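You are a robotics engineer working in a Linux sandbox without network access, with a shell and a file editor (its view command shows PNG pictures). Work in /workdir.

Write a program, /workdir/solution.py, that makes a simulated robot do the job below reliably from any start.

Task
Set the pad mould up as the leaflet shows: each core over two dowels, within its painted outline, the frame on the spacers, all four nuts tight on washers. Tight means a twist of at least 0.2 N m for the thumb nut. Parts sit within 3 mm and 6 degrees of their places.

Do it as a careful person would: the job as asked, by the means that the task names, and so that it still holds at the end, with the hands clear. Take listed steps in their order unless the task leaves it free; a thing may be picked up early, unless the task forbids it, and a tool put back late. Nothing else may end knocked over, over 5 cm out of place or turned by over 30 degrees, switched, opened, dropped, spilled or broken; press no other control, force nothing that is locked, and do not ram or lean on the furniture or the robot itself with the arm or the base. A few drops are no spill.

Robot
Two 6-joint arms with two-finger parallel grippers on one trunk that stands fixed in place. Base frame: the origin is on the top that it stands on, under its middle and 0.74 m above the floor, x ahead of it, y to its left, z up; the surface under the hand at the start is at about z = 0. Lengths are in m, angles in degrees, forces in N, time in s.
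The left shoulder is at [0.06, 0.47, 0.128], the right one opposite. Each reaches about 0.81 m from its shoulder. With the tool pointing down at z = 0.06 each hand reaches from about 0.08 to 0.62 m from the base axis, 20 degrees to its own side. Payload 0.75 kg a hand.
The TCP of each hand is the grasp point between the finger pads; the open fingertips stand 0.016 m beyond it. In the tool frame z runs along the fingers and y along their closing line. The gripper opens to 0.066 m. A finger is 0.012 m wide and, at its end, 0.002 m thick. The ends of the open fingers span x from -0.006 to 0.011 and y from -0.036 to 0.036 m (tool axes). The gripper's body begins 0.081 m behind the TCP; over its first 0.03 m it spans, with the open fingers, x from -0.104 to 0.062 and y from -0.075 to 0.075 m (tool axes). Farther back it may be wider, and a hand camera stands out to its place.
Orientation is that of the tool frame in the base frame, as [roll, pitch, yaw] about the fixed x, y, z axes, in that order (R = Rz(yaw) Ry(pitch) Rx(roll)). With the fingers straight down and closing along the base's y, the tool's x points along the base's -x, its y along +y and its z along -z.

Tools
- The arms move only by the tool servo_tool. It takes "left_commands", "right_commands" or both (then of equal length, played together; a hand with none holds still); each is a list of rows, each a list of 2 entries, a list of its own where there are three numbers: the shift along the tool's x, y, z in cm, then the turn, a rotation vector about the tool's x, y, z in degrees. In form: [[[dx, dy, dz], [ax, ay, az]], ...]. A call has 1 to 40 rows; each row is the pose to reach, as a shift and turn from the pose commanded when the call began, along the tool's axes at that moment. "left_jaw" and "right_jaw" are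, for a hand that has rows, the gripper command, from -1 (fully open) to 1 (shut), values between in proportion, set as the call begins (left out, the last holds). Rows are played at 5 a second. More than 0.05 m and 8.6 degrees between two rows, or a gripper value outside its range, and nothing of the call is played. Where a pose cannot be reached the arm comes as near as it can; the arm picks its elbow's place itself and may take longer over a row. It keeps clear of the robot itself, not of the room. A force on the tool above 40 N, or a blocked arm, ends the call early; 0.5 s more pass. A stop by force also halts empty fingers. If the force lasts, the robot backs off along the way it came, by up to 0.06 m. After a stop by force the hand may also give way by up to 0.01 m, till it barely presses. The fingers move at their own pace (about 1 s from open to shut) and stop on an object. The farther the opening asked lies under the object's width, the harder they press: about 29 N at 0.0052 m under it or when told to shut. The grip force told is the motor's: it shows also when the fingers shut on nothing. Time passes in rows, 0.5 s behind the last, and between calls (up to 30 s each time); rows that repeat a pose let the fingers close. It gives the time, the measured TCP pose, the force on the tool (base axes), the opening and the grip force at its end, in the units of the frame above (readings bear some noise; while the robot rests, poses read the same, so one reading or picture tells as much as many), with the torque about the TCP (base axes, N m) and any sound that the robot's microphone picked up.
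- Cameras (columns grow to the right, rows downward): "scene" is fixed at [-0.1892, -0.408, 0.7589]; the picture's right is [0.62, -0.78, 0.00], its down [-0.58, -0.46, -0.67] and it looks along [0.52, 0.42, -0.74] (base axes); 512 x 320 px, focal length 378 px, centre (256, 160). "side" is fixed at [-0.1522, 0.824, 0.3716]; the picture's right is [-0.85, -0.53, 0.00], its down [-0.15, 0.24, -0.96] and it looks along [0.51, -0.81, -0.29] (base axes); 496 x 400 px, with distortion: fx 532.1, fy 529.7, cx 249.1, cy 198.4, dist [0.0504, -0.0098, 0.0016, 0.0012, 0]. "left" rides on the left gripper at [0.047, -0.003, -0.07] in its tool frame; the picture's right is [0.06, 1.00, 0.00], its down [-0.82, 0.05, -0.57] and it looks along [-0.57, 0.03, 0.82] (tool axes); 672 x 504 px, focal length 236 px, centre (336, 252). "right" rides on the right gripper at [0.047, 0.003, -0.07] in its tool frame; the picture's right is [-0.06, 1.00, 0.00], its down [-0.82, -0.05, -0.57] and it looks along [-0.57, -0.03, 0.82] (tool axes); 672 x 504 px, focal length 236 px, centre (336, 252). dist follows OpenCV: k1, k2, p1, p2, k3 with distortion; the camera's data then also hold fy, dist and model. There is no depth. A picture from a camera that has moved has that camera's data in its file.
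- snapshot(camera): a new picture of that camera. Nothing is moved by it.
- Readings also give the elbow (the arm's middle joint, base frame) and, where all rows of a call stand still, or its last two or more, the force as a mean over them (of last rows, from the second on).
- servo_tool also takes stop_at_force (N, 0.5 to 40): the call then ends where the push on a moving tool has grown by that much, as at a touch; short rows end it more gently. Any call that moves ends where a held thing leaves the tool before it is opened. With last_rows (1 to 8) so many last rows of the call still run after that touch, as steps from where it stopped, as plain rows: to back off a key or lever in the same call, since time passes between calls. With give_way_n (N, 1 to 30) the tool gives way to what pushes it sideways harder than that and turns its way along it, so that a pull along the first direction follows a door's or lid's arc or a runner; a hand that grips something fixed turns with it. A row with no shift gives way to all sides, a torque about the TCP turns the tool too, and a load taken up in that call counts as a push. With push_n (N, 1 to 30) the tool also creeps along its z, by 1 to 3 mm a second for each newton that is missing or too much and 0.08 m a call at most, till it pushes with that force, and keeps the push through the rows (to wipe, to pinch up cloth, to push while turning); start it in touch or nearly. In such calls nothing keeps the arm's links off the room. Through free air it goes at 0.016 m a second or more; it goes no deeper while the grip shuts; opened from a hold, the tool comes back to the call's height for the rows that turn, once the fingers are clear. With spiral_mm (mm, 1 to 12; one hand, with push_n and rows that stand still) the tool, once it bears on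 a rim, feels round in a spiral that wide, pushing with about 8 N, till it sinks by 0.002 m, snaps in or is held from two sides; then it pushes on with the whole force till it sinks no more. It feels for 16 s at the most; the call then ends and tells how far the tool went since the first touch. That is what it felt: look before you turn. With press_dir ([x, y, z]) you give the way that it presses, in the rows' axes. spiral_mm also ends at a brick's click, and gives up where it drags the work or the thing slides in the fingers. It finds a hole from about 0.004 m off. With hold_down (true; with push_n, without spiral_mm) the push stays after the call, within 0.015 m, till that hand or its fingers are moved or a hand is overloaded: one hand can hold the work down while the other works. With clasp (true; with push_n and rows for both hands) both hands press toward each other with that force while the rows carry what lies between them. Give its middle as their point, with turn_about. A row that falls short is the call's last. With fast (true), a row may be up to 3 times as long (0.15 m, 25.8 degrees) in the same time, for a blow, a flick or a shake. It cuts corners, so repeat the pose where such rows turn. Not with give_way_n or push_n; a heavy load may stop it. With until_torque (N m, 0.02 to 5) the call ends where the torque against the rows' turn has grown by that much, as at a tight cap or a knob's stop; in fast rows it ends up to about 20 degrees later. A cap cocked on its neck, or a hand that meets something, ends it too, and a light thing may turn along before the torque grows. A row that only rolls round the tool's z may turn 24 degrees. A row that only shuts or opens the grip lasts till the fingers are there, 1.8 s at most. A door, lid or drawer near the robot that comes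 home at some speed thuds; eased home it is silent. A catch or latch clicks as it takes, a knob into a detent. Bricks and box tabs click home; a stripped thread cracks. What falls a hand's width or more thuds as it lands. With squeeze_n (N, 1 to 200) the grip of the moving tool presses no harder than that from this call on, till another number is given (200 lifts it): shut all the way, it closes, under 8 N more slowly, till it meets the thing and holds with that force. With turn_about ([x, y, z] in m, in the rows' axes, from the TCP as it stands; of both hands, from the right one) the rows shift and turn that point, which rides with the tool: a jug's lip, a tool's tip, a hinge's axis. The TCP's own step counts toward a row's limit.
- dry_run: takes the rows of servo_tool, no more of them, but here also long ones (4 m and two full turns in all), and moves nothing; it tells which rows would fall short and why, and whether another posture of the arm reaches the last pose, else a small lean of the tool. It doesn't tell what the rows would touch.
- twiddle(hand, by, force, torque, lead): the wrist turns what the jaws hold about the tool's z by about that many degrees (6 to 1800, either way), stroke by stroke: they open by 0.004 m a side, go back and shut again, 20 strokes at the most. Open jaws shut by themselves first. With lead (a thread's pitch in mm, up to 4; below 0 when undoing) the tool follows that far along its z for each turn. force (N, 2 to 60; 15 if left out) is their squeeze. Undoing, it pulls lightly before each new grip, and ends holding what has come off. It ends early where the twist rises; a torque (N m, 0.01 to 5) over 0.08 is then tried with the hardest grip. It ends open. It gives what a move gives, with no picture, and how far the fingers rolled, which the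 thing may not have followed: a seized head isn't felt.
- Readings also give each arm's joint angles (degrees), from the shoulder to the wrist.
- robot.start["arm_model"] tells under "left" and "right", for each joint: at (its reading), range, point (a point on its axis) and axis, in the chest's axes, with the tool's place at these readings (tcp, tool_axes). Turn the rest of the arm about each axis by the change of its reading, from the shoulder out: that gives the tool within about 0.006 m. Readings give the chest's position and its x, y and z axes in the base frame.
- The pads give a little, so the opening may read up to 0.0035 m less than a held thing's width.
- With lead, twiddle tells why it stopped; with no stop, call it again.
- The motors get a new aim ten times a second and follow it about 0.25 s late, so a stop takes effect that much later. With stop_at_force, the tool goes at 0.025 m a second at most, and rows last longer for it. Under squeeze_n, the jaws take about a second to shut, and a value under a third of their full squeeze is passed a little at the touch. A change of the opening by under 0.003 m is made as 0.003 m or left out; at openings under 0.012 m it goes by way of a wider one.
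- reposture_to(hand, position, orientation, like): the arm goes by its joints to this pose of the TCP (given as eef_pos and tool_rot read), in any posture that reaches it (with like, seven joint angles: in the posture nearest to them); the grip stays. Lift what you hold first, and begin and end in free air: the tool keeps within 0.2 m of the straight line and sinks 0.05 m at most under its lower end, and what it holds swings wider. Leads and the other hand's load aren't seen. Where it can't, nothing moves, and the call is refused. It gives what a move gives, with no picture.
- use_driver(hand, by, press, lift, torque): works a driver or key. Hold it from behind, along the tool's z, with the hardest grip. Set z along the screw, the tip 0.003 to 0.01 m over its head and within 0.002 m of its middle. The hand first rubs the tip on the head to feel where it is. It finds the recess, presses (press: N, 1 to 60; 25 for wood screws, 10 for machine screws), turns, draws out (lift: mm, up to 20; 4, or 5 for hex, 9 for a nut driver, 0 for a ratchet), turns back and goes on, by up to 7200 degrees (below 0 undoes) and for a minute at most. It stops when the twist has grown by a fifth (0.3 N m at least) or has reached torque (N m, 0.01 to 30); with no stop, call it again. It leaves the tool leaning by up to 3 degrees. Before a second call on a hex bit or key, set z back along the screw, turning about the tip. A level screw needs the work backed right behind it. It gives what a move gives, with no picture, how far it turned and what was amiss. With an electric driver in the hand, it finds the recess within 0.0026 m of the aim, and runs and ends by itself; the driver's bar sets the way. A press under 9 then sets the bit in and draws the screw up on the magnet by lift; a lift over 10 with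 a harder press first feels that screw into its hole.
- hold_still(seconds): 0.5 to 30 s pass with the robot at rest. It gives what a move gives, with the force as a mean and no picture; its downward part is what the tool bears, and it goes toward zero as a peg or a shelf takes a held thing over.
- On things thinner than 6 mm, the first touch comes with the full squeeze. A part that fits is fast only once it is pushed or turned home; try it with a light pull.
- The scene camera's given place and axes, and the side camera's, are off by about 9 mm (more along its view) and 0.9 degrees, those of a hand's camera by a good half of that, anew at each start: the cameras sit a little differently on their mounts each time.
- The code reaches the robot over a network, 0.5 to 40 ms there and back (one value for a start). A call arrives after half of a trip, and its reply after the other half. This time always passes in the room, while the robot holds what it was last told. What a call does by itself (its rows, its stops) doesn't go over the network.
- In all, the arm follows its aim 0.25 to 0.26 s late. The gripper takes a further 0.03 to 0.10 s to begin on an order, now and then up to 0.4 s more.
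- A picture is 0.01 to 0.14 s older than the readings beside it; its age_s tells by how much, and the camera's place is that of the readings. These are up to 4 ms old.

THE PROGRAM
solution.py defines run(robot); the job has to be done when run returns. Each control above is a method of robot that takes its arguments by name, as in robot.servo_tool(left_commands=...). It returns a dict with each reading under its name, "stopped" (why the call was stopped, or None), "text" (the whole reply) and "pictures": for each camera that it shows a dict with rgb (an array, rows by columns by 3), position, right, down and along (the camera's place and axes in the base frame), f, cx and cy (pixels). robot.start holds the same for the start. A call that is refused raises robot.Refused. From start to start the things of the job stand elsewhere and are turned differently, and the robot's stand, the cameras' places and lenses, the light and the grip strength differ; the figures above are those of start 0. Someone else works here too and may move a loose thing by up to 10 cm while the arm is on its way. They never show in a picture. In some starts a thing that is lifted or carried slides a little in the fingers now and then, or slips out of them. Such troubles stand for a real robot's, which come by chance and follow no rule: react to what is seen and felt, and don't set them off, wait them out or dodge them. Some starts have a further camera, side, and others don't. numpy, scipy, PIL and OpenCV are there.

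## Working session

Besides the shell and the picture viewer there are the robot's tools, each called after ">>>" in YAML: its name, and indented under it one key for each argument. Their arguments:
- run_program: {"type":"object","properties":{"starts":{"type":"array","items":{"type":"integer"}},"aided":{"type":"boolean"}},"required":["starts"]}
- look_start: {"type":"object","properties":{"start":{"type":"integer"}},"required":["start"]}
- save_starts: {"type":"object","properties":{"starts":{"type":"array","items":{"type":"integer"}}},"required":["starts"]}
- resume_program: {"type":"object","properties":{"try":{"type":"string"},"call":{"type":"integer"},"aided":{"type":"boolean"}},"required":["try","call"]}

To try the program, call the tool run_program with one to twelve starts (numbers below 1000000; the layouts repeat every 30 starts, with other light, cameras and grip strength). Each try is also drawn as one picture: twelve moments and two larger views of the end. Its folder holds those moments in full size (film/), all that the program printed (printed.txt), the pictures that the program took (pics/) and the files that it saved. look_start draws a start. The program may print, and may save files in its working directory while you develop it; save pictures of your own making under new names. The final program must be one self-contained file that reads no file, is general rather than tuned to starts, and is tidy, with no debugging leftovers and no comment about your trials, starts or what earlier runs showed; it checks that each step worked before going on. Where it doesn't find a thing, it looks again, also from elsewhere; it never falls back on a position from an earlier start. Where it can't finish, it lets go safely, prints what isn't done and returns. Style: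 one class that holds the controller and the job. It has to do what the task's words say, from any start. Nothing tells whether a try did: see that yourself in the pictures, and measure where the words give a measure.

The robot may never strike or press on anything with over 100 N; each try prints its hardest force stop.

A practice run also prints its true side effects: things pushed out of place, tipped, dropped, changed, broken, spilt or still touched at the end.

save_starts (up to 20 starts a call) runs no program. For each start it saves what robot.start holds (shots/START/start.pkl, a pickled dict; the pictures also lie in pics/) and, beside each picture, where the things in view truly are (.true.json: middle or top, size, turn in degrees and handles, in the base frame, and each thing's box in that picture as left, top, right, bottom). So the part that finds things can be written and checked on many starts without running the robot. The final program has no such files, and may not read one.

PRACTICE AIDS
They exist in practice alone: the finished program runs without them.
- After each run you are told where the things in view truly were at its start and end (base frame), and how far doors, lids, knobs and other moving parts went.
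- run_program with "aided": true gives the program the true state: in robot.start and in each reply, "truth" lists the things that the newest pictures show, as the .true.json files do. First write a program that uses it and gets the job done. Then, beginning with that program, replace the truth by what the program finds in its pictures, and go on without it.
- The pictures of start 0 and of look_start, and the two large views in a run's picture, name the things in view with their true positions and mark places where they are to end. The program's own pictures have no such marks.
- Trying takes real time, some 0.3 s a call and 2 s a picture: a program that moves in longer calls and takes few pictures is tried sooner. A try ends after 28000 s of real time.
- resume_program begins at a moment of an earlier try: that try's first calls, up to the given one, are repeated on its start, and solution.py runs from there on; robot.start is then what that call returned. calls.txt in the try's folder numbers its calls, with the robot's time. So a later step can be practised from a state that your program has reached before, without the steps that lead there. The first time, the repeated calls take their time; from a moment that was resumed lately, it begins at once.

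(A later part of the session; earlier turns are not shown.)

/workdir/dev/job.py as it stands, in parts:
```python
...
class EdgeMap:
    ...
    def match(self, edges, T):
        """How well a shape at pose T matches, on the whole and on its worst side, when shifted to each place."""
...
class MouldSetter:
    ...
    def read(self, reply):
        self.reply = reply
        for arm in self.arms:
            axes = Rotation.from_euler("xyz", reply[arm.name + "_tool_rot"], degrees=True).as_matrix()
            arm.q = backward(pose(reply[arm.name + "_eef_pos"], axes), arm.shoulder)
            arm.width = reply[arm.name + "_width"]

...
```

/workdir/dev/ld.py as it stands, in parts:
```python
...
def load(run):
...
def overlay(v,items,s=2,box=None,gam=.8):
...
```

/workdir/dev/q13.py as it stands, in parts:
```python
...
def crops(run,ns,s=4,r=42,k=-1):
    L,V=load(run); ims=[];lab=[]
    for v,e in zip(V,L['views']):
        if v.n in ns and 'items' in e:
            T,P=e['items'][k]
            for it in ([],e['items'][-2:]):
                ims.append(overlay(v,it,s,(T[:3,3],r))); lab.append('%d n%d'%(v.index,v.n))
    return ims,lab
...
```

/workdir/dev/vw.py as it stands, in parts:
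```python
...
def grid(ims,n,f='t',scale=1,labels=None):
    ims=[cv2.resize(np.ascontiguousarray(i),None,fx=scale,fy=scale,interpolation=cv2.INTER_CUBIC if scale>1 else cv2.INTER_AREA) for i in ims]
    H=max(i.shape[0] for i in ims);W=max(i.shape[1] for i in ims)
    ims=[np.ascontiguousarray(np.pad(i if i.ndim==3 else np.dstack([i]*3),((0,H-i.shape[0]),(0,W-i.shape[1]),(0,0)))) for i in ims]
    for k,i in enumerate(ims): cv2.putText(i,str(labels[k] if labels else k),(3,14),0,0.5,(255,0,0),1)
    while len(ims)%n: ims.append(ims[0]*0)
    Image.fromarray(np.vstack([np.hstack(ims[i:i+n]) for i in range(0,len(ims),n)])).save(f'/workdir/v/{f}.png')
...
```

>>> run_program:
  starts: [101,103,104,105,107,108,111,114,115,116]

```text
start 101: the program ran to its end; ended at 918 s after 637 calls; force stops 0; side effects: none; picture: runs/031_start101/film.png
truly, at the start (base frame, m): mould base middle [0.29, 0.107, 0.029], turned -93.0 degrees; left pad core middle [0.262, 0.292, 0.026], turned -94.0 degrees; right pad core middle [0.261, 0.49, 0.026], turned 135.0 degrees; clamp frame middle [0.415, 0.407, 0.032], turned -89.0 degrees; dowel pin middle [0.473, -0.288, 0.022], turned 140.0 degrees; spacer sleeve middle [0.311, -0.049, 0.006], turned -175.0 degrees; thick washer middle [0.323, -0.099, 0.018], turned 90.0 degrees; dowel pin middle [0.355, -0.251, 0.022], turned -165.0 degrees; spacer sleeve middle [0.394, -0.298, 0.01], turned 132.0 degrees; thick washer middle [0.323, -0.153, 0.018], turned 90.0 degrees; dowel pin middle [0.418, -0.147, 0.022], turned 134.0 degrees; spacer sleeve middle [0.421, -0.181, 0.014], turned -32.0 degrees; thick washer middle [0.323, -0.207, 0.018], turned 90.0 degrees; dowel pin middle [0.463, -0.172, 0.022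], turned -115.0 degrees; spacer sleeve middle [0.46, -0.13, 0.014], turned -51.0 degrees; thick washer middle [0.323, -0.261, 0.018], turned 90.0 degrees
truly, at the end (base frame, m): mould base middle [0.29, 0.107, 0.029], turned -93.0 degrees; left pad core middle [0.433, 0.132, 0.018], turned -137.0 degrees; right pad core middle [0.261, 0.49, 0.026], turned 135.0 degrees; clamp frame middle [0.415, 0.407, 0.032], turned -89.0 degrees; dowel pin middle [0.318, 0.16, 0.025], turned -118.0 degrees; spacer sleeve middle [0.311, -0.049, 0.006], turned -175.0 degrees; thick washer middle [0.323, -0.099, 0.018], turned 90.0 degrees; dowel pin middle [0.27, 0.063, 0.021], turned -141.0 degrees; spacer sleeve middle [0.394, -0.298, 0.01], turned 131.0 degrees; thick washer middle [0.323, -0.153, 0.018], turned 90.0 degrees; dowel pin middle [0.275, 0.153, 0.021], turned 164.0 degrees; spacer sleeve middle [0.421, -0.181, 0.014], turned -32.0 degrees; thick washer middle [0.323, -0.207, 0.018], turned 90.0 degrees; dowel pin middle [0.311, 0.058, 0.021], turned 49.0 degrees; spacer sleeve middle [0.418, -0.094, 0.014], turned -44.0 degrees; thick washer middle [0.323, -0.261, 0.018], turned 90.0 degrees
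Trying again: the dowel isn't in its place.
Trying again: the left pad core sticks on its way down.
Trying again: the left pad core sticks on its way down.
Trying again: the left pad core sticks on its way down.
Trying again: the left pad core sticks on its way down.
Trying again: the left pad core sticks on its way down.
Trying again: the left pad core sticks on its way down.
Trying again: the left pad core sticks on its way down.
Trying again: the left pad core sticks on its way down.
Trying again: the left pad core sticks on its way down.
Trying again: the left pad core sticks on its way down.
Trying again: the left pad core sticks on its way down.
Giving up: a left pad core couldn't be put in. Not done: 1 x left pad core, 1 x right pad core, 4 x spacer, 1 x clamp frame, 4 x washer, 4 x thumb nut.
calls 637 sim 918.5 real 797 in calls 458

start 103: the program ran to its end; ended at 2422 s after 1398 calls; force stops 0; side effects: none; picture: runs/031_start103/film.png
truly, at the start (base frame, m): mould base middle [0.243, 0.038, 0.029], turned -109.0 degrees; left pad core middle [0.264, 0.229, 0.026], turned -87.0 degrees; right pad core middle [0.248, 0.32, 0.026], turned -109.0 degrees; clamp frame middle [0.407, 0.345, 0.032], turned -90.0 degrees; dowel pin middle [0.479, -0.252, 0.022], turned -6.0 degrees; spacer sleeve middle [0.36, -0.159, 0.014], turned 149.0 degrees; thick washer middle [0.323, -0.149, 0.018], turned 90.0 degrees; dowel pin middle [0.422, -0.325, 0.022], turned 73.0 degrees; spacer sleeve middle [0.267, -0.196, 0.014], turned 23.0 degrees; thick washer middle [0.323, -0.203, 0.018], turned 90.0 degrees; dowel pin middle [0.478, -0.209, 0.022], turned -105.0 degrees; spacer sleeve middle [0.486, -0.166, 0.014], turned -12.0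 degrees; thick washer middle [0.323, -0.257, 0.018], turned 90.0 degrees; dowel pin middle [0.481, -0.113, 0.014], turned 167.0 degrees; spacer sleeve middle [0.243, -0.125, 0.014], turned 30.0 degrees; thick washer middle [0.323, -0.311, 0.018], turned 90.0 degrees
truly, at the end (base frame, m): mould base middle [0.243, 0.038, 0.029], turned -109.0 degrees; left pad core middle [0.258, 0.084, 0.038], turned -108.0 degrees; right pad core middle [0.226, -0.007, 0.038], turned -109.0 degrees; clamp frame middle [0.242, 0.039, 0.055], turned -109.0 degrees; dowel pin middle [0.25, -0.014, 0.021], turned -56.0 degrees; spacer sleeve middle [0.323, 0.118, 0.026], turned -172.0 degrees; thick washer middle [0.228, 0.151, 0.04], turned 122.0 degrees; dowel pin middle [0.24, 0.086, 0.021], turned 162.0 degrees; spacer sleeve middle [0.257, -0.075, 0.026], turned -60.0 degrees; thick washer middle [0.162, -0.043, 0.04], turned -159.0 degrees; dowel pin middle [0.211, 0.001, 0.021], turned 71.0 degrees; spacer sleeve middle [0.163, -0.043, 0.026], turned 137.0 degrees; thick washer middle [0.323, 0.118, 0.04], turned 138.0 degrees; dowel pin middle [0.281, 0.075, 0.021], turned 175.0 degrees; spacer sleeve middle [0.228, 0.151, 0.026], turned -143.0 degrees; thick washer middle [0.257, -0.075, 0.04], turned 30.0 degrees
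Trying again: the left pad core sticks on its way down.
Trying again: the left pad core sticks on its way down.
Trying again: the right pad core sticks on its way down.
Trying again: the nut isn't down and tight.
The mould is set up.
calls 1398 sim 2422.1 real 2033 in calls 1716

start 104: the program ran to its end; ended at 2170 s after 1148 calls; force stops 0; side effects: none; picture: runs/031_start104/film.png
truly, at the start (base frame, m): mould base middle [0.293, 0.112, 0.029], turned 19.0 degrees; left pad core middle [0.269, 0.327, 0.026], turned -180.0 degrees; right pad core middle [0.245, 0.472, 0.026], turned 132.0 degrees; clamp frame middle [0.407, 0.395, 0.032], turned -90.0 degrees; dowel pin middle [0.426, -0.244, 0.022], turned -25.0 degrees; spacer sleeve middle [0.371, -0.049, 0.008], turned -3.0 degrees; thick washer middle [0.323, -0.099, 0.018], turned 90.0 degrees; dowel pin middle [0.399, -0.297, 0.014], turned -116.0 degrees; spacer sleeve middle [0.206, -0.073, 0.008], turned 91.0 degrees; thick washer middle [0.323, -0.153, 0.018], turned 90.0 degrees; dowel pin middle [0.222, -0.133, 0.022], turned 155.0 degrees; spacer sleeve middle [0.505, -0.242, 0.008], turned 94.0 degrees; thick washer middle [0.323, -0.207, 0.018], turned 90.0 degrees; dowel pin middle [0.392, -0.209, 0.022], turned -91.0 degrees; spacer sleeve middle [0.506, -0.184, 0.008], turned 84.0 degrees; thick washer middle [0.323, -0.261, 0.018], turned 90.0 degrees
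truly, at the end (base frame, m): mould base middle [0.292, 0.112, 0.029], turned 19.0 degrees; left pad core middle [0.248, 0.096, 0.038], turned 19.0 degrees; right pad core middle [0.336, 0.128, 0.038], turned 19.0 degrees; clamp frame middle [0.292, 0.111, 0.055], turned 19.0 degrees; dowel pin middle [0.34, 0.11, 0.021], turned 62.0 degrees; spacer sleeve middle [0.212, 0.031, 0.026], turned 42.0 degrees; thick washer middle [0.372, 0.192, 0.04], turned 162.0 degrees; dowel pin middle [0.328, 0.15, 0.021], turned 6.0 degrees; spacer sleeve middle [0.18, 0.126, 0.026], turned 162.0 degrees; thick washer middle [0.405, 0.098, 0.04], turned 130.0 degrees; spacer sleeve middle [0.372, 0.193, 0.026], turned -138.0 degrees; thick washer middle [0.212, 0.031, 0.04], turned -155.0 degrees; dowel pin middle [0.256, 0.081, 0.021], turned -20.0 degrees; spacer sleeve middle [0.405, 0.098, 0.026], turned -48.0 degrees; thick washer middle [0.179, 0.126, 0.04], turned -155.0 degrees; thumb nut middle [0.372, 0.193, 0.05], turned -35.0 degrees
The mould is set up.
calls 1148 sim 2169.9 real 1943 in calls 1617

start 105: the program ran to its end; ended at 2132 s after 1187 calls; force stops 0; side effects: none; picture: runs/031_start105/film.png
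truly, at the start (base frame, m): mould base middle [0.285, 0.089, 0.029], turned -91.0 degrees; left pad core middle [0.269, 0.327, 0.026], turned -180.0 degrees; right pad core middle [0.241, 0.431, 0.026], turned -82.0 degrees; clamp frame middle [0.407, 0.395, 0.032], turned -90.0 degrees; dowel pin middle [0.479, -0.272, 0.022], turned -43.0 degrees; spacer sleeve middle [0.413, -0.142, 0.014], turned -143.0 degrees; thick washer middle [0.323, -0.099, 0.018], turned 90.0 degrees; dowel pin middle [0.355, -0.208, 0.022], turned 90.0 degrees; spacer sleeve middle [0.309, -0.06, 0.009], turned 151.0 degrees; thick washer middle [0.323, -0.153, 0.018], turned 90.0 degrees; dowel pin middle [0.487, -0.079, 0.022], turned -42.0 degrees; spacer sleeve middle [0.241, -0.143, 0.014], turned 128.0 degrees; thick washer middle [0.323, -0.207, 0.018], turned 90.0 degrees; dowel pin middle [0.288, -0.13, 0.022], turned 147.0 degrees; spacer sleeve middle [0.396, -0.281, 0.014], turned -61.0 degrees; thick washer middle [0.323, -0.261, 0.018], turned 90.0 degrees
truly, at the end (base frame, m): mould base middle [0.285, 0.089, 0.029], turned -91.0 degrees; left pad core middle [0.286, 0.136, 0.038], turned -92.0 degrees; right pad core middle [0.283, 0.042, 0.038], turned -91.0 degrees; clamp frame middle [0.285, 0.089, 0.055], turned -92.0 degrees; dowel pin middle [0.266, 0.045, 0.021], turned 168.0 degrees; spacer sleeve middle [0.338, 0.189, 0.026], turned -83.0 degrees; thick washer middle [0.238, 0.192, 0.04], turned -147.0 degrees; dowel pin middle [0.307, 0.042, 0.021], turned 81.0 degrees; spacer sleeve middle [0.237, 0.192, 0.026], turned -39.0 degrees; thick washer middle [0.232, -0.012, 0.04], turned -144.0 degrees; dowel pin middle [0.268, 0.135, 0.021], turned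 -2.0 degrees; spacer sleeve middle [0.232, -0.012, 0.026], turned -98.0 degrees; thick washer middle [0.332, -0.015, 0.04], turned 15.0 degrees; dowel pin middle [0.31, 0.135, 0.021], turned -129.0 degrees; spacer sleeve middle [0.332, -0.015, 0.026], turned -125.0 degrees; thick washer middle [0.337, 0.189, 0.04], turned 86.0 degrees
Trying again: the left pad core sticks on its way down.
The mould is set up.
calls 1187 sim 2132.1 real 1922 in calls 1570

start 107: the program ran to its end; ended at 2327 s after 1335 calls; force stops 0; side effects: none; picture: runs/031_start107/film.png
truly, at the start (base frame, m): mould base middle [0.241, 0.073, 0.029], turned -172.0 degrees; left pad core middle [0.261, 0.295, 0.026], turned -127.0 degrees; right pad core middle [0.248, 0.49, 0.026], turned -111.0 degrees; clamp frame middle [0.474, 0.436, 0.032], turned 7.0 degrees; dowel pin middle [0.411, -0.225, 0.022], turned 10.0 degrees; spacer sleeve middle [0.436, -0.01, 0.006], turned 119.0 degrees; thick washer middle [0.323, -0.099, 0.018], turned 90.0 degrees; dowel pin middle [0.411, -0.262, 0.022], turned -49.0 degrees; spacer sleeve middle [0.429, -0.158, 0.014], turned 157.0 degrees; thick washer middle [0.323, -0.153, 0.018], turned 90.0 degrees; dowel pin middle [0.221, -0.061, 0.014], turned -41.0 degrees; spacer sleeve middle [0.489, -0.206, 0.014], turned -33.0 degrees; thick washer middle [0.323, -0.207, 0.018], turned 90.0 degrees; dowel pin middle [0.292, -0.146, 0.022], turned 105.0 degrees; spacer sleeve middle [0.468, -0.053, 0.008], turned 173.0 degrees; thick washer middle [0.323, -0.261, 0.018], turned 90.0 degrees
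truly, at the end (base frame, m): mould base middle [0.239, 0.076, 0.029], turned -174.0 degrees; left pad core middle [0.287, 0.08, 0.038], turned -174.0 degrees; right pad core middle [0.192, 0.071, 0.038], turned -174.0 degrees; clamp frame middle [0.24, 0.076, 0.055], turned -175.0 degrees; dowel pin middle [0.288, 0.057, 0.021], turned -46.0 degrees; spacer sleeve middle [0.336, 0.137, 0.026], turned 174.0 degrees; thick washer middle [0.336, 0.136, 0.04], turned 161.0 degrees; dowel pin middle [0.195, 0.048, 0.021], turned 97.0 degrees; spacer sleeve middle [0.133, 0.116, 0.026], turned 86.0 degrees; thick washer middle [0.142, 0.017, 0.04], turned -169.0 degrees; dowel pin middle [0.282, 0.098, 0.021], turned -20.0 degrees; spacer sleeve middle [0.143, 0.016, 0.026], turned 58.0 degrees; thick washer middle [0.133, 0.117, 0.04], turned 162.0 degrees; dowel pin middle [0.193, 0.09, 0.021], turned -92.0 degrees; spacer sleeve middle [0.345, 0.036, 0.026], turned -18.0 degrees; thick washer middle [0.345, 0.037, 0.04], turned 77.0 degrees
Trying again: the right pad core sticks on its way down.
Trying again: the washer can't be put in as it is held.
Trying again: the washer can't be put in as it is held.
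Trying again: the mould isn't seen where it was.
The mould is set up.
calls 1335 sim 2326.8 real 1970 in calls 1602

start 108: the program ran to its end; ended at 2280 s after 1244 calls; force stops 0; side effects: none; picture: runs/031_start108/film.png
truly, at the start (base frame, m): mould base middle [0.315, 0.115, 0.029], turned -151.0 degrees; left pad core middle [0.276, 0.328, 0.026], turned -177.0 degrees; right pad core middle [0.269, 0.464, 0.026], turned 3.0 degrees; clamp frame middle [0.41, 0.403, 0.032], turned -87.0 degrees; dowel pin middle [0.418, -0.24, 0.022], turned -80.0 degrees; spacer sleeve middle [0.439, -0.041, 0.006], turned 168.0 degrees; thick washer middle [0.323, -0.099, 0.018], turned 90.0 degrees; dowel pin middle [0.402, -0.164, 0.022], turned -175.0 degrees; spacer sleeve middle [0.42, -0.201, 0.014], turned 134.0 degrees; thick washer middle [0.323, -0.153, 0.018], turned 90.0 degrees; dowel pin middle [0.443, -0.304, 0.005], turned 168.0 degrees; spacer sleeve middle [0.5, -0.242, 0.008], turned 93.0 degrees; thick washer middle [0.323, -0.207, 0.018], turned 90.0 degrees; dowel pin middle [0.384, -0.191, 0.022], turned 91.0 degrees; spacer sleeve middle [0.357, -0.248, 0.014], turned -86.0 degrees; thick washer middle [0.323, -0.261, 0.018], turned 90.0 degrees
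truly, at the end (base frame, m): mould base middle [0.315, 0.115, 0.029], turned -150.0 degrees; left pad core middle [0.356, 0.139, 0.038], turned -151.0 degrees; right pad core middle [0.272, 0.091, 0.038], turned -150.0 degrees; clamp frame middle [0.315, 0.116, 0.055], turned -150.0 degrees; dowel pin middle [0.367, 0.117, 0.021], turned -65.0 degrees; spacer sleeve middle [0.379, 0.209, 0.026], turned -159.0 degrees; thick washer middle [0.378, 0.209, 0.04], turned 170.0 degrees; dowel pin middle [0.345, 0.153, 0.021], turned -76.0 degrees; spacer sleeve middle [0.201, 0.108, 0.026], turned -101.0 degrees; thick washer middle [0.25, 0.021, 0.04], turned -127.0 degrees; dowel pin middle [0.266, 0.109, 0.021], turned 56.0 degrees; spacer sleeve middle [0.428, 0.122, 0.026], turned 22.0 degrees; thick washer middle [0.201, 0.108, 0.04], turned 179.0 degrees; dowel pin middle [0.285, 0.071, 0.021], turned -47.0 degrees; spacer sleeve middle [0.251, 0.022, 0.026], turned 74.0 degrees; thick washer middle [0.428, 0.122, 0.04], turned -174.0 degrees
490 servo_tool STOPPED stopped in row 7 (left hand): the held thing left the tool; the commanded p
Trying again: the left arm stopped: stopped in row 7 (left hand): the held thing left the tool; the commanded pose is now the measured one.
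698 servo_tool STOPPED stopped in row 7 (left hand): the held thing left the tool; the commanded p
Trying again: the left arm stopped: stopped in row 7 (left hand): the held thing left the tool; the commanded pose is now the measured one.
The mould is set up.
calls 1244 sim 2279.6 real 1943 in calls 1579

start 111: the program ran to its end; ended at 2354 s after 1376 calls; force stops 0; side effects: none; picture: runs/031_start111/film.png
truly, at the start (base frame, m): mould base middle [0.346, 0.063, 0.029], turned 12.0 degrees; left pad core middle [0.268, 0.318, 0.026], turned 178.0 degrees; right pad core middle [0.251, 0.485, 0.026], turned -76.0 degrees; clamp frame middle [0.408, 0.382, 0.032], turned -92.0 degrees; dowel pin middle [0.475, -0.23, 0.022], turned 120.0 degrees; spacer sleeve middle [0.387, -0.099, 0.014], turned 90.0 degrees; thick washer middle [0.323, -0.099, 0.018], turned 90.0 degrees; dowel pin middle [0.485, -0.125, 0.022], turned -179.0 degrees; spacer sleeve middle [0.362, -0.174, 0.014], turned 7.0 degrees; thick washer middle [0.323, -0.153, 0.018], turned 90.0 degrees; dowel pin middle [0.273, -0.098, 0.022], turned -169.0 degrees; spacer sleeve middle [0.404, -0.151, 0.014], turned -122.0 degrees; thick washer middle [0.323, -0.207, 0.018], turned 90.0 degrees; dowel pin middle [0.357, -0.284, 0.022], turned -24.0 degrees; spacer sleeve middle [0.363, -0.251, 0.014], turned -124.0 degrees; thick washer middle [0.323, -0.261, 0.018], turned 90.0 degrees
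truly, at the end (base frame, m): mould base middle [0.346, 0.063, 0.029], turned 12.0 degrees; left pad core middle [0.3, 0.052, 0.038], turned 12.0 degrees; right pad core middle [0.393, 0.074, 0.038], turned 12.0 degrees; clamp frame middle [0.346, 0.063, 0.055], turned 11.0 degrees; dowel pin middle [0.394, 0.055, 0.021], turned 167.0 degrees; thick washer middle [0.257, -0.006, 0.04], turned -150.0 degrees; dowel pin middle [0.296, 0.077, 0.021], turned -123.0 degrees; spacer sleeve middle [0.237, 0.091, 0.026], turned 108.0 degrees; thick washer middle [0.436, 0.132, 0.04], turned -161.0 degrees; dowel pin middle [0.388, 0.096, 0.021], turned -91.0 degrees; spacer sleeve middle [0.457, 0.035, 0.026], turned -104.0 degrees; thick washer middle [0.457, 0.034, 0.04], turned 63.0 degrees; dowel pin middle [0.306, 0.036, 0.021], turned 88.0 degrees; spacer sleeve middle [0.257, -0.007, 0.026], turned 19.0 degrees; thick washer middle [0.237, 0.091, 0.04], turned 167.0 degrees; thumb nut middle [0.436, 0.133, 0.05], turned 11.0 degrees
Trying again: the dowel sticks on its way down.
Trying again: the dowel sticks on its way down.
Trying again: the spacer sticks on its way down.
Trying again: the washer sticks on its way down.
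Trying again: the washer can't be put in as it is held.
The mould is set up.
calls 1376 sim 2354.1 real 1955 in calls 1610

start 114: the program ran to its end; ended at 2178 s after 1193 calls; force stops 0; side effects: none; picture: runs/031_start114/film.png
truly, at the start (base frame, m): mould base middle [0.28, 0.114, 0.029], turned 17.0 degrees; left pad core middle [0.264, 0.289, 0.026], turned 18.0 degrees; right pad core middle [0.239, 0.455, 0.026], turned 110.0 degrees; clamp frame middle [0.468, 0.415, 0.032], turned 11.0 degrees; dowel pin middle [0.468, -0.264, 0.022], turned -32.0 degrees; spacer sleeve middle [0.444, -0.006, 0.006], turned 2.0 degrees; thick washer middle [0.323, -0.099, 0.018], turned 90.0 degrees; dowel pin middle [0.248, -0.144, 0.022], turned 91.0 degrees; spacer sleeve middle [0.412, -0.256, 0.014], turned -37.0 degrees; thick washer middle [0.323, -0.153, 0.018], turned 90.0 degrees; dowel pin middle [0.37, -0.267, 0.022], turned 12.0 degrees; spacer sleeve middle [0.361, -0.184, 0.014], turned -42.0 degrees; thick washer middle [0.323, -0.207, 0.018], turned 90.0 degrees; dowel pin middle [0.481, -0.237, 0.022], turned 123.0 degrees; spacer sleeve middle [0.404, -0.298, 0.01], turned 87.0 degrees; thick washer middle [0.323, -0.261, 0.018], turned 90.0 degrees
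truly, at the end (base frame, m): mould base middle [0.279, 0.114, 0.029], turned 17.0 degrees; left pad core middle [0.234, 0.099, 0.038], turned 17.0 degrees; right pad core middle [0.326, 0.129, 0.038], turned 17.0 degrees; clamp frame middle [0.28, 0.114, 0.055], turned 17.0 degrees; dowel pin middle [0.328, 0.11, 0.021], turned 21.0 degrees; spacer sleeve middle [0.362, 0.191, 0.026], turned 98.0 degrees; thick washer middle [0.362, 0.192, 0.04], turned 158.0 degrees; dowel pin middle [0.227, 0.123, 0.021], turned 133.0 degrees; spacer sleeve middle [0.197, 0.035, 0.026], turned 99.0 degrees; thick washer middle [0.392, 0.096, 0.04], turned 112.0 degrees; dowel pin middle [0.242, 0.083, 0.021], turned 92.0 degrees; spacer sleeve middle [0.167, 0.131, 0.026], turned 56.0 degrees; thick washer middle [0.197, 0.036, 0.04], turned -150.0 degrees; dowel pin middle [0.318, 0.15, 0.021], turned -135.0 degrees; spacer sleeve middle [0.392, 0.095, 0.026], turned -125.0 degrees; thick washer middle [0.167, 0.131, 0.04], turned -149.0 degrees
Trying again: the thumb nut doesn't go into its place.
The mould is set up.
calls 1193 sim 2177.8 real 1890 in calls 1550

start 115: the program ran to its end; ended at 2320 s after 1245 calls; force stops 0; side effects: none; picture: runs/031_start115/film.png
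truly, at the start (base frame, m): mould base middle [0.268, 0.086, 0.029], turned -1.0 degrees; left pad core middle [0.265, 0.28, 0.026], turned 179.0 degrees; right pad core middle [0.236, 0.406, 0.026], turned -140.0 degrees; clamp frame middle [0.406, 0.32, 0.032], turned 95.0 degrees; dowel pin middle [0.272, -0.111, 0.014], turned 108.0 degrees; spacer sleeve middle [0.38, -0.07, 0.006], turned 102.0 degrees; thick washer middle [0.323, -0.149, 0.018], turned 90.0 degrees; dowel pin middle [0.487, -0.133, 0.022], turned 15.0 degrees; spacer sleeve middle [0.487, -0.349, 0.01], turned 96.0 degrees; thick washer middle [0.323, -0.203, 0.018], turned 90.0 degrees; dowel pin middle [0.468, -0.286, 0.022], turned -136.0 degrees; spacer sleeve middle [0.471, -0.236, 0.014], turned -179.0 degrees; thick washer middle [0.323, -0.257, 0.018], turned 90.0 degrees; dowel pin middle [0.507, -0.199, 0.005], turned 89.0 degrees; spacer sleeve middle [0.464, -0.164, 0.014], turned -32.0 degrees; thick washer middle [0.323, -0.311, 0.018], turned 90.0 degrees
truly, at the end (base frame, m): mould base middle [0.268, 0.086, 0.029], turned -1.0 degrees; left pad core middle [0.219, 0.088, 0.038], turned -1.0 degrees; right pad core middle [0.316, 0.087, 0.038], turned -1.0 degrees; clamp frame middle [0.268, 0.087, 0.055], turned -1.0 degrees; dowel pin middle [0.221, 0.111, 0.021], turned 16.0 degrees; spacer sleeve middle [0.165, 0.038, 0.026], turned 23.0 degrees; thick washer middle [0.165, 0.038, 0.04], turned -161.0 degrees; dowel pin middle [0.222, 0.069, 0.021], turned 134.0 degrees; thick washer middle [0.371, 0.135, 0.04], turned 169.0 degrees; dowel pin middle [0.315, 0.11, 0.021], turned -118.0 degrees; spacer sleeve middle [0.37, 0.135, 0.026], turned -114.0 degrees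; thick washer middle [0.369, 0.034, 0.04], turned 85.0 degrees; dowel pin middle [0.312, 0.068, 0.021], turned 71.0 degrees; spacer sleeve middle [0.368, 0.034, 0.026], turned -131.0 degrees; thick washer middle [0.167, 0.138, 0.04], turned 110.0 degrees; thumb nut middle [0.165, 0.038, 0.05], turned -128.0 degrees
The mould is set up.
calls 1245 sim 2320.2 real 2058 in calls 1703

start 116: the program ran to its end; ended at 2418 s after 1361 calls; force stops 0; side effects: none; picture: runs/031_start116/film.png
truly, at the start (base frame, m): mould base middle [0.265, 0.123, 0.029], turned -159.0 degrees; left pad core middle [0.261, 0.306, 0.026], turned 97.0 degrees; right pad core middle [0.256, 0.443, 0.026], turned 165.0 degrees; clamp frame middle [0.488, 0.417, 0.032], turned 11.0 degrees; dowel pin middle [0.378, -0.299, 0.014], turned -10.0 degrees; spacer sleeve middle [0.311, -0.05, 0.006], turned 105.0 degrees; thick washer middle [0.323, -0.099, 0.018], turned 90.0 degrees; dowel pin middle [0.474, -0.105, 0.022], turned -154.0 degrees; spacer sleeve middle [0.487, -0.301, 0.008], turned 7.0 degrees; thick washer middle [0.323, -0.153, 0.018], turned 90.0 degrees; dowel pin middle [0.498, -0.197, 0.014], turned -118.0 degrees; spacer sleeve middle [0.499, -0.056, 0.008], turned 120.0 degrees; thick washer middle [0.323, -0.207, 0.018], turned 90.0 degrees; dowel pin middle [0.45, -0.304, 0.005], turned 169.0 degrees; spacer sleeve middle [0.421, -0.167, 0.014], turned -126.0 degrees; thick washer middle [0.323, -0.261, 0.018], turned 90.0 degrees
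truly, at the end (base frame, m): mould base middle [0.265, 0.123, 0.029], turned -159.0 degrees; left pad core middle [0.309, 0.14, 0.038], turned -159.0 degrees; right pad core middle [0.22, 0.106, 0.038], turned -159.0 degrees; clamp frame middle [0.266, 0.124, 0.055], turned -159.0 degrees; dowel pin middle [0.217, 0.124, 0.021], turned 73.0 degrees; spacer sleeve middle [0.343, 0.206, 0.026], turned -143.0 degrees; thick washer middle [0.343, 0.206, 0.04], turned 162.0 degrees; dowel pin middle [0.301, 0.156, 0.021], turned -88.0 degrees; spacer sleeve middle [0.152, 0.133, 0.026], turned 147.0 degrees; thick washer middle [0.187, 0.04, 0.04], turned -154.0 degrees; dowel pin middle [0.318, 0.117, 0.021], turned -90.0 degrees; spacer sleeve middle [0.379, 0.113, 0.026], turned -2.0 degrees; thick washer middle [0.152, 0.134, 0.04], turned -144.0 degrees; spacer sleeve middle [0.188, 0.04, 0.026], turned 25.0 degrees; thick washer middle [0.379, 0.113, 0.04], turned 143.0 degrees; thumb nut middle [0.378, 0.113, 0.05], turned 83.0 degrees
Trying again: the dowel isn't in its place.
Trying again: the spacer isn't where it was.
Trying again: the spacer can't be brought to its place by either hand.
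The mould is set up.
calls 1361 sim 2417.8 real 1987 in calls 1620
```

```bash
cd /workdir/runs && awk '$1<=345' 031_start101/notes.txt | grep -vE "FOUND|^[0-9]+ +relocate (spacer|washer|thumb)" | cut -c1-110 | awk '$1>110' | head -130
```

```text
112   relocate dowel 0.64 0.72 [ 0.3 -0.7 0. ]
112 STATE s0.pkl
112 PICK dowel right [ 362.3 -244.3  21.5] tilt 0 [260.  50.  33.5]
114   relocate dowel 0.50 0.60 [ 0.8 -0.4 0. ]
122   at grasp [-0.6 -0.2 0.8] width 8.6
123   in hand 0.56 [ 0.5 -0.  0.1 -0.  1.2 0. ] w 8.6
126   in hand 0.62 [-0.1 -0.  0.1 -0. -0.2 0. ] w 8.6
131   sink -1.0 [1.2 1.7 4.5] [5.5, 14.3, 2.4]
133 PICK dowel left [261.3 51.8 33.5] tilt 0 
136   relocate dowel 0.51 0.65 [0.2 0.5 0. ]
148   at grasp [-0.3 1.3 -1.3] width 8.6
149   in hand 0.62 [-0.4 -0. -0. -0.  0.2 0. ] w 8.6
152   slide? 0.62 0.41 0.65 [ 0.5 0.  0.1 0.  0.7 -0. ] [-3.4 0.  6.3 0.  0.5 -0. ]
152   in hand 0.65 [-3.4 0.  6.3 0.  0.5 -0. ] w 8.6
154   in hand 0.57 [ 0.  0. -0.  0.  0.2 -0. ] w 8.6
154   mould 278 0.99 [-0.  0.2 0.2]
154   guide 24 1.00 [-0.1 -0. -0. ]
160   over [0. 0. 0.] [0.4 0.1 0.1]
161   sink 8.5 [-1.2 0.5 6.8] [1.0, -2.4, 4.1]
162   sink 0.5 [-0.5 -1.  6. ] [2.9, -3.2, 12.4]
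163   sink 0.5 [-0.6 -0.9 5.8] [1.5, -1.1, 14.2]
167   mould 277 0.98 [ 0.2 0. -0.1]
167   guide 9 0.38 [-0.3 -0.2 -0. ]
167   seated dowel 0.17 [ 0.2 0. -0.7 0.  0.5 -0. ]
169   mould 216 0.98 [ 0.3 -0.1 -0.4]
169   guide 9 0.38 [-0.3 0.2 0. ]
169   seated dowel 0.25 [ 0.2 0. -0.2 0.5 0.2 -0. ]
171   mould 292 0.99 [-0.3 -0.4 -0.2]
171   guide 8 0.33 [-0.4 -0.5 -0. ]
171   seated dowel 0.22 [ 0.1 0.1 -0.3 -0.2 0.6 0. ]
171 TROUBLE the dowel isn't in its place
192   relocate dowel 0.38 0.67 [-0.2 -3.2 -0. ]
192 LOOKED dowel [314.9 157.7 120. ] 9 4 [[469.0, -162.0, 22.0], [423.0, -139.0, 21.0], [482.0, -279.0, 22.0],
192 PICK dowel right [ 481.5 -278.9  21.5] tilt 0 [290.  10.  33.5]
196   relocate dowel 0.62 0.70 [ 1. -0.2 -0. ]
206   at grasp [-0.6 -1.1 -0.2] width 8.6
207   in hand 0.65 [-0.7 -0. -0.  0.  1.4 -0. ] w 8.6
210   in hand 0.70 [ 0. -0.1 0.  0. -0. -0. ] w 8.6
215   sink -1.0 [0. 0.1 1. ] [1.7, 2.8, 4.2]
217 PICK dowel left [290.  10.1 33.5] tilt 0 
220   relocate dowel 0.58 0.69 [-0.4 0.5 0. ]
225   at grasp [-0.7 0.1 -0.1] width 8.6
226   in hand 0.56 [-0.5 0. -0.1 -0.  0.3 -0. ] w 8.6
229   in hand 0.49 [ 0.5 0.  0.1 0.  0.2 -0. ] w 8.6
229   mould 272 0.96 [ 0.  0.5 -0.1]
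229   guide 11 0.46 [-0.2 0.1 0. ]
243   over [0. 0. 0.] [-0.6 1. -1. ]
244   sink 8.5 [ 0.4 -0.5 9.5] [-1.8, 0.1, 15.3]
245   sink 0.5 [ 2.7 -1.9 4.8] [0.3, -2.7, 16.8]
249   mould 250 1.00 [ 0.3 0.1 -0.1]
249   guide 13 0.54 [ 0. -0. -0.]
249   seated dowel 0.21 [ 0.1 0.  0.6 -0.2 0.1 0. ]
251   mould 194 0.98 [ 0. -0.2 -0.3]
251   guide 15 0.62 [-0.2 -0. -0. ]
251   seated dowel 0.24 [ 0. -0.3 -0.1 -0.3 -0. -0. ]
253   mould 293 0.99 [-0.3 -0.1 -0.1]
253   guide 16 0.67 [-0.2 -0.1 -0. ]
253   seated dowel 0.38 [ 0.5 0.2 -0.3 -0.4 0.8 0. ]
253 STATE p0.pkl
253 PICK dowel right [ 423.5 -138.9  21.5] tilt 25 
257   relocate dowel 0.72 0.83 [ 0.9 0.3 -0. ]
266   at grasp [ 0.6 -0.4 -0.2] width 8.6
267   in hand 0.70 [-0.3 0.  0. -0.  0.7 0. ] w 8.6
270   in hand 0.69 [ 0.1 0. -0. -0.  0.7 0. ] w 8.6
270   mould 150 0.93 [ 0.2 -0.5 -2.4]
270   guide 24 1.00 [-0.1 0. -0. ]
281   over [0. 0. 0.] [ 0.1 0.4 -0.8]
282   sink 8.5 [-0.1 -0.8 7.6] [-2.7, -11.0, 3.0]
283   sink 0.5 [0.8 0.2 1.9] [2.4, 6.4, 2.9]
287   mould 144 0.90 [-0.1 -0. -2.3]
287   guide 17 0.71 [-0.1 0.1 -0. ]
287   seated dowel 0.66 [-0.1 -0.  0.  0. -0.5 -0. ]
287 STATE p1.pkl
287 PICK dowel right [ 468.8 -162.4  21.5] tilt 10 
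289   relocate dowel 0.51 0.54 [ 0.3 -0.2 0. ]
297   at grasp [-0.5 -0.9 -0.7] width 8.6
298   in hand 0.55 [-0.1 0. -0.  0.  0.2 0. ] w 8.6
301   in hand 0.70 [ 0.1 -0. -0.  0.  0.8 0. ] w 8.6
301   mould 182 1.00 [-0.2 -0. -1.5]
301   guide 17 1.00 [-0.1 0. -0. ]
307   over [0. 0. 0.] [ 0.1 0.3 -0.6]
308   sink 8.5 [-0.3 -0.5 4.9] [-1.6, -2.6, 3.5]
309   sink 0.5 [-0.1 0.1 1.1] [8.5, 15.7, 0.3]
313   mould 192 0.99 [-0.3 0.3 -1.6]
313   guide 11 0.46 [-0.1 0.3 -0. ]
313   seated dowel 0.61 [ 0.3 -0.2 0.1 0.4 -0.2 0. ]
313 STATE p2.pkl
313 PICK dowel left [327.7 154.5 25. ] tilt 45 
316   relocate dowel 0.24 0.47 [-0.3 3.4 0. ]
322   at grasp [ 0.4 -0.1 0.8] width 8.6
323   in hand 0.39 [ 2.1 -0.1 -0.  0. -0.1 -0. ] w 8.6
326   in hand 0.63 [ 0.3 -0.1 0.  0. -0. -0. ] w 8.6
326   mould 180 0.98 [ 0.7 0. -0.6]
326   guide 23 0.96 [-0.1 -0.2 -0. ]
334   over [0. 0. 0.] [ 0.1 -0.5 0.2]
335   sink 8.5 [-0.2 1.8 5.1] [0.8, -2.1, 3.4]
336   sink 0.5 [ 0. -0.2 1.8] [2.5, -2.4, 4.4]
340   mould 162 0.98 [ 0.  0.4 -0.6]
340   guide 15 0.62 [-0.1 -0. -0. ]
340   seated dowel 0.53 [ 0. -0.1 0.  0.4 0.2 0. ]
340 STATE p3.pkl
343   mould 215 0.97 [ 0.  0.2 -0.4]
343   guide 20 0.83 [-0. -0.1 -0. ]
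343   seated dowel 0.04 [ 0. -0.  0.5 -0.2 0. -0. ]
345   mould 210 0.99 [-0.1 -0.3 -0.2]
345   guide 24 1.00 [-0.1 0. -0. ]
345   seated dowel 0.31 [-0.2 -0.  0.1 -0.3 0.2 -0. ]
```

```bash
cd /workdir/dev && cat q13.py; python3 -c "
from q13 import *
crops('031_start101',[136,149,152,154,167,169,171,229,249,251,253,343,345])"
```

```text
from ld import *
def crops(run,ns,s=4,r=42,k=-1):
    L,V=load(run); ims=[];lab=[]
    for v,e in zip(V,L['views']):
        if v.n in ns and 'items' in e:
            T,P=e['items'][k]
            for it in ([],e['items'][-2:]):
                ims.append(overlay(v,it,s,(T[:3,3],r))); lab.append('%d n%d'%(v.index,v.n))
    return ims,lab
if __name__=='__main__':
    a,b=crops('027_start8',(172,190,243),3,50); c,d=crops('027_start0',(107,221,374),3,50)
    grid(a+c,4,'t',labels=b+d)
```

View /workdir/v/t.png

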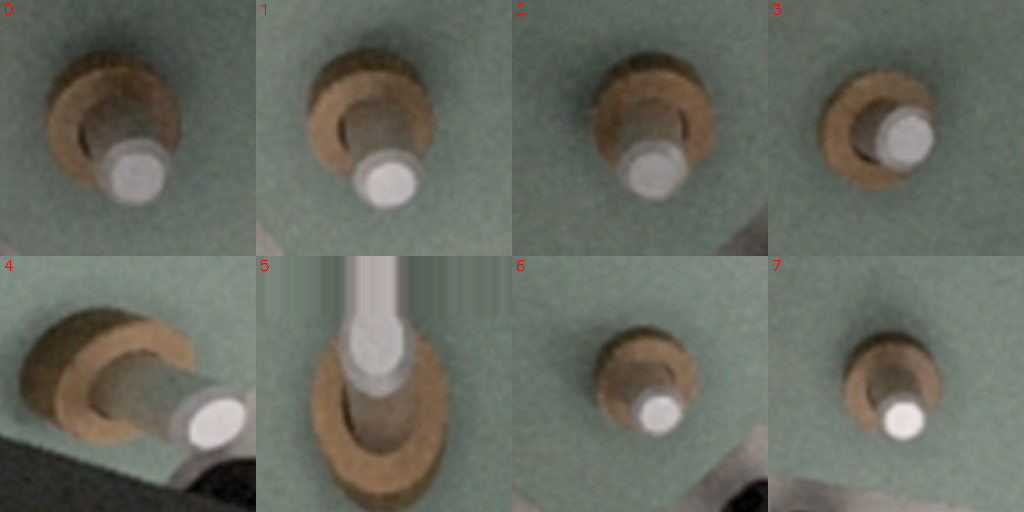

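```bash
cd /workdir/dev && cat > q24.py <<'E'
from ld import *
def show(run,ns,k=-1,s=3,r=42,both=True,n=6,which=None):
    L,V=load(run); ims=[];lab=[]
    for v,e in zip(V,L['views']):
        if v.n in ns and 'items' in e:
            kk=k[ns.index(v.n)] if isinstance(k,list) else k
            T,P=e['items'][kk]
            for it in ([],[e['items'][kk]])[:1+both]:
                ims.append(overlay(v,it,s,(T[:3,3],r))); lab.append('n%d'%(v.n))
    grid(ims,n,'t',labels=lab)
if __name__=='__main__':
    show('031_start101',[149,152,154,167,169,171,249,251,253,343,345,287],[1,1,1,-1,-1,-1,-1,-1,-1,-1,-1,-1],3,36)
E
python3 q24.py
```

```text
(no output)
```

View /workdir/v/t.png

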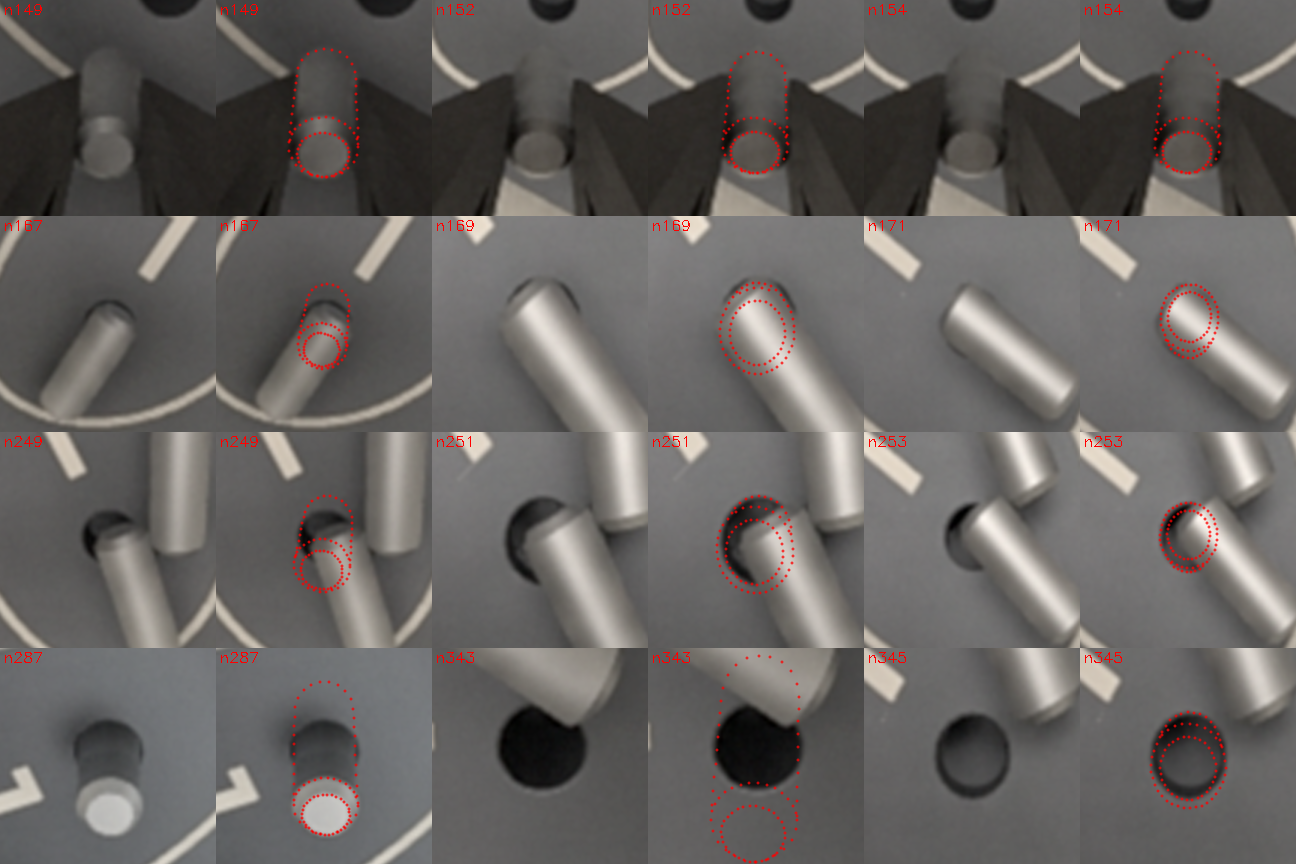

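```bash
cd /workdir/runs && grep -H "slide?" 029*/notes.txt 030*/notes.txt 031*/notes.txt | sed 's/\/notes.txt//' | awk '{ if ($5 > $4+0.1) print}' | cut -c1-130; echo; grep -c "slide?" 03*/notes.txt | tr '\n' ' '; echo; python3 - <<'E'
import glob,re,collections,numpy as np
S=collections.defaultdict(list)
for f in glob.glob('/workdir/runs/03[01]*/notes.txt'):
    L=open(f).read().split('\n'); kind=None
    for i,l in enumerate(L):
        m=re.match(r'\d+ PICK (\D+?) (left|right) \[',l)
        if m: kind=m.group(1)
        m=re.match(r'\d+ +sink (\S+) \[(.*?)\]',l)
        if m and float(m.group(1))>0 and 'mould' in L[i+1]:
            S[kind].append(round(float(m.group(2).split()[2])-float(m.group(1)),1))
for k,v in S.items(): v=np.sort(v); print(k,len(v),np.percentile(v,[0,10,50,90]),v[-8:])
E
```

```text
031_start101:152   slide? 0.62 0.41 0.65 [ 0.5 0.  0.1 0.  0.7 -0. ] [-3.4 0.  6.3 0.  0.5 -0. ]
031_start108:455   slide? 0.96 0.58 0.82 [ 0.3 -0. -0.1 0. -2.3 -0. ] [-0.2 -0.  2. -0.  1.2 0. ]
031_start108:1121   slide? 0.73 0.29 0.77 [ 1.2 0.  0.  0.  0.4 -0. ] [ 0.3 0.  3.2 0.  1. -0. ]
031_start111:402   slide? 0.72 0.12 0.51 [ 1.1 0.  0.  0. -0.4 0. ] [-1.9 0. -4.4 0.  0.1 -0. ]
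031_start111:653   slide? 0.65 0.24 0.85 [ 0.4 -0.  0.1 -0.  0.6 0. ] [-0.4 -0. -2.5 -0. 21.  0. ]

030_start60/notes.txt:0 030_start65/notes.txt:1 030_start67/notes.txt:0 030_start68/notes.txt:1 030_start70/notes.txt:0 030_start72/notes.txt:1 030_start79/notes.txt:1 030_start80/notes.txt:0 030_start82/notes.txt:1 030_start83/notes.txt:0 031_start101/notes.txt:1 031_start103/notes.txt:0 031_start104/notes.txt:0 031_start105/notes.txt:2 031_start107/notes.txt:0 031_start108/notes.txt:2 031_start111/notes.txt:2 031_start114/notes.txt:0 031_start115/notes.txt:0 031_start116/notes.txt:0 
dowel 81 [-1.7 -0.8  0.8  3. ] [3.7 4.1 4.3 4.3 4.6 5.  5.3 5.4]
left pad core 18 [-2.3  -0.26  1.35  2.19] [1.6 1.9 1.9 2.  2.1 2.1 2.4 2.7]
right pad core 18 [-1.4  -0.31  0.95  2.39] [1.  1.1 1.5 1.6 2.3 2.3 2.6 2.8]
spacer 72 [-1.3  -0.09  1.2   3.06] [3.1 3.3 3.4 3.7 4.  4.3 5.1 5.2]
clamp frame 18 [-1.   -0.19  0.95  3.15] [1.3 1.3 1.4 1.8 2.9 3.  3.5 5.1]
washer 72 [-2.2  -0.38  0.8   2.79] [2.8 2.9 3.  3.3 3.4 3.5 3.6 4.2]
thumb nut 72 [-3.2  -2.09 -1.2  -0.7 ] [-0.7 -0.6 -0.5 -0.4  0.2  0.3  0.6  1.6]
```

```bash
cd /workdir/runs && for s in 103 105 107 111; do echo "== $s"; grep -B7 -A0 -E "TROUBLE.*sticks" 031_start$s/notes.txt | grep -E "over|sink|TROUBLE|in hand|slide" | cut -c1-100 | head -24; done
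```

```text
== 103
257   in hand 0.67 [ 0.8 0.1 0.4 0.1 -1.2 -0.7] w 50.5
260   in hand 0.86 [ 0. -0. -0. -0.1 0.1 0.1] w 50.5
273   over [0. 0. 0.] [ 0.5 0.1 -0.5]
274   sink 12.5 [-0.3 -1.2 13.7] [-0.4, -0.3, 0.7]
275   sink 0.5 [ 1.8 -3.2 11.8] [3.1, -4.8, 11.3]
276   sink 0.5 [ 1.7 -3.2 11.7] [0.0, 0.1, 14.4]
276 TROUBLE the left pad core sticks on its way down
279   in hand 0.87 [-0. -0.  0. -0.  0.1 0. ] w 50.5
291   over [0. 0. 0.] [-0.3 -0.1 -0.5]
292   sink 12.5 [ 0.5 -1.6 12.2] [0.1, -0.1, 1.4]
293   sink 0.5 [ 0.7 -0.9 11.2] [-2.0, 4.8, 12.5]
294   sink 0.5 [ 0.7 -0.6 10.8] [-5.2, 10.0, 15.7]
294 TROUBLE the left pad core sticks on its way down
350   in hand 0.53 [ 1.1 0.  0.4 -0.2 -2.1 0.5] w 50.6
353   in hand 0.75 [-0.1 -0.  0. -0.2 0.5 0. ] w 50.6
361   over [0. 0. 0.] [-0.3 0.2 -1.1]
362   sink 12.5 [ 1.2 -2.4 12.5] [-0.5, 0.8, 0.6]
363   sink 0.5 [ 0.3 -0.8 11.7] [1.4, -3.2, 14.9]
364   sink 0.5 [ 0.6 -1.1 11.6] [-0.1, -1.7, 17.3]
364 TROUBLE the right pad core sticks on its way down
== 105
264   in hand 0.76 [ 0.2 0.  0.3 -0.3 0.1 0.4] w 50.8
267   in hand 0.81 [ 0.1 -0.  0.  0. -0.  0. ] w 50.8
275   over [0. 0. 0.] [-0.4 -0.1 -0.7]
276   sink 12.5 [-0.4 -0.7 13.1] [1.1, -1.5, 1.2]
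277   sink 0.5 [ 2.3 -1.8 12.1] [-1.5, 2.3, 13.9]
278   sink 0.5 [ 2.6 -1.7 11.9] [-2.2, 3.4, 18.0]
278 TROUBLE the left pad core sticks on its way down
== 107
275   in hand 0.81 [ 0.5 -0.1 0.4 -0.2 -2.3 0.1] w 50.5
278   in hand 0.82 [ 0.  0. -0.1 -0.1 0.1 -0. ] w 50.5
291   over [0. 0. 0.] [0.3 0.3 0.3]
292   sink 12.5 [ 0.8 -2.3 12.1] [0.2, -2.8, 6.0]
293   sink 0.5 [ 0.7 -1.6 12.1] [-2.4, 8.0, 14.1]
294   sink 0.5 [ 1.5 -2.6 11.7] [-0.7, 0.3, 19.7]
294 TROUBLE the right pad core sticks on its way down
== 111
194   in hand 0.67 [ 0.1 -0.1 -0.  0. -0.  0. ] w 8.5
206   over [0. 0. 0.] [ 0.3 0.3 -0.1]
207   sink 8.5 [-0.3 -0.8 10.2] [1.3, -1.6, 5.5]
208   sink 0.5 [ 0.9 -0.6 10. ] [-6.4, 8.9, 8.0]
209   sink 0.5 [ 1. -1.1 9.9] [-2.0, 3.8, 13.8]
209 TROUBLE the dowel sticks on its way down
212   in hand 0.69 [ 0. -0.1 -0.  0.  0.4 0. ] w 8.5
221   over [0. 0. 0.] [0.4 0.2 2. ]
222   sink 8.5 [-1.9 -1.3 10.1] [1.2, -0.3, 4.9]
223   sink 0.5 [ 1.2 -0.7 10. ] [-2.8, 5.8, 7.7]
224   sink 0.5 [ 1.3 -1.2 9.9] [-2.5, 5.9, 13.9]
224 TROUBLE the dowel sticks on its way down
387   in hand 0.72 [-0.1 0.  0. -0.  0.3 0. ] w 15.0
396   over [0. 0. 0.] [-0.4 -0.2 -0.5]
397   sink 33.0 [-0. -0.5 30.7] [1.2, 2.7, 4.0]
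398   sink 0.5 [ 1.5 0.8 18.9] [-1.8, -3.7, 22.3]
399   sink 0.5 [ 1.7 1. 16.2] [-2.2, -6.8, 22.8]
399 TROUBLE the spacer sticks on its way down
637   sink 15.4 [-0.1 0.9 19.2] [0.6, -2.5, 7.3]
643   over [-0.8 1.4 0. ] [ 0.6 -0.4 -0.2]
644   sink 15.4 [ 0.1 1. 21.3] [3.0, 7.5, 11.6]
647   over [ 0.8 -1.4 0. ] [-0.2 0.4 0.7]
648   sink 15.4 [-0.  0.4 16.5] [2.9, 3.1, 5.5]
649   sink 2.3 [ 0.1 0.1 15.3] [1.4, -0.2, 14.6]
```

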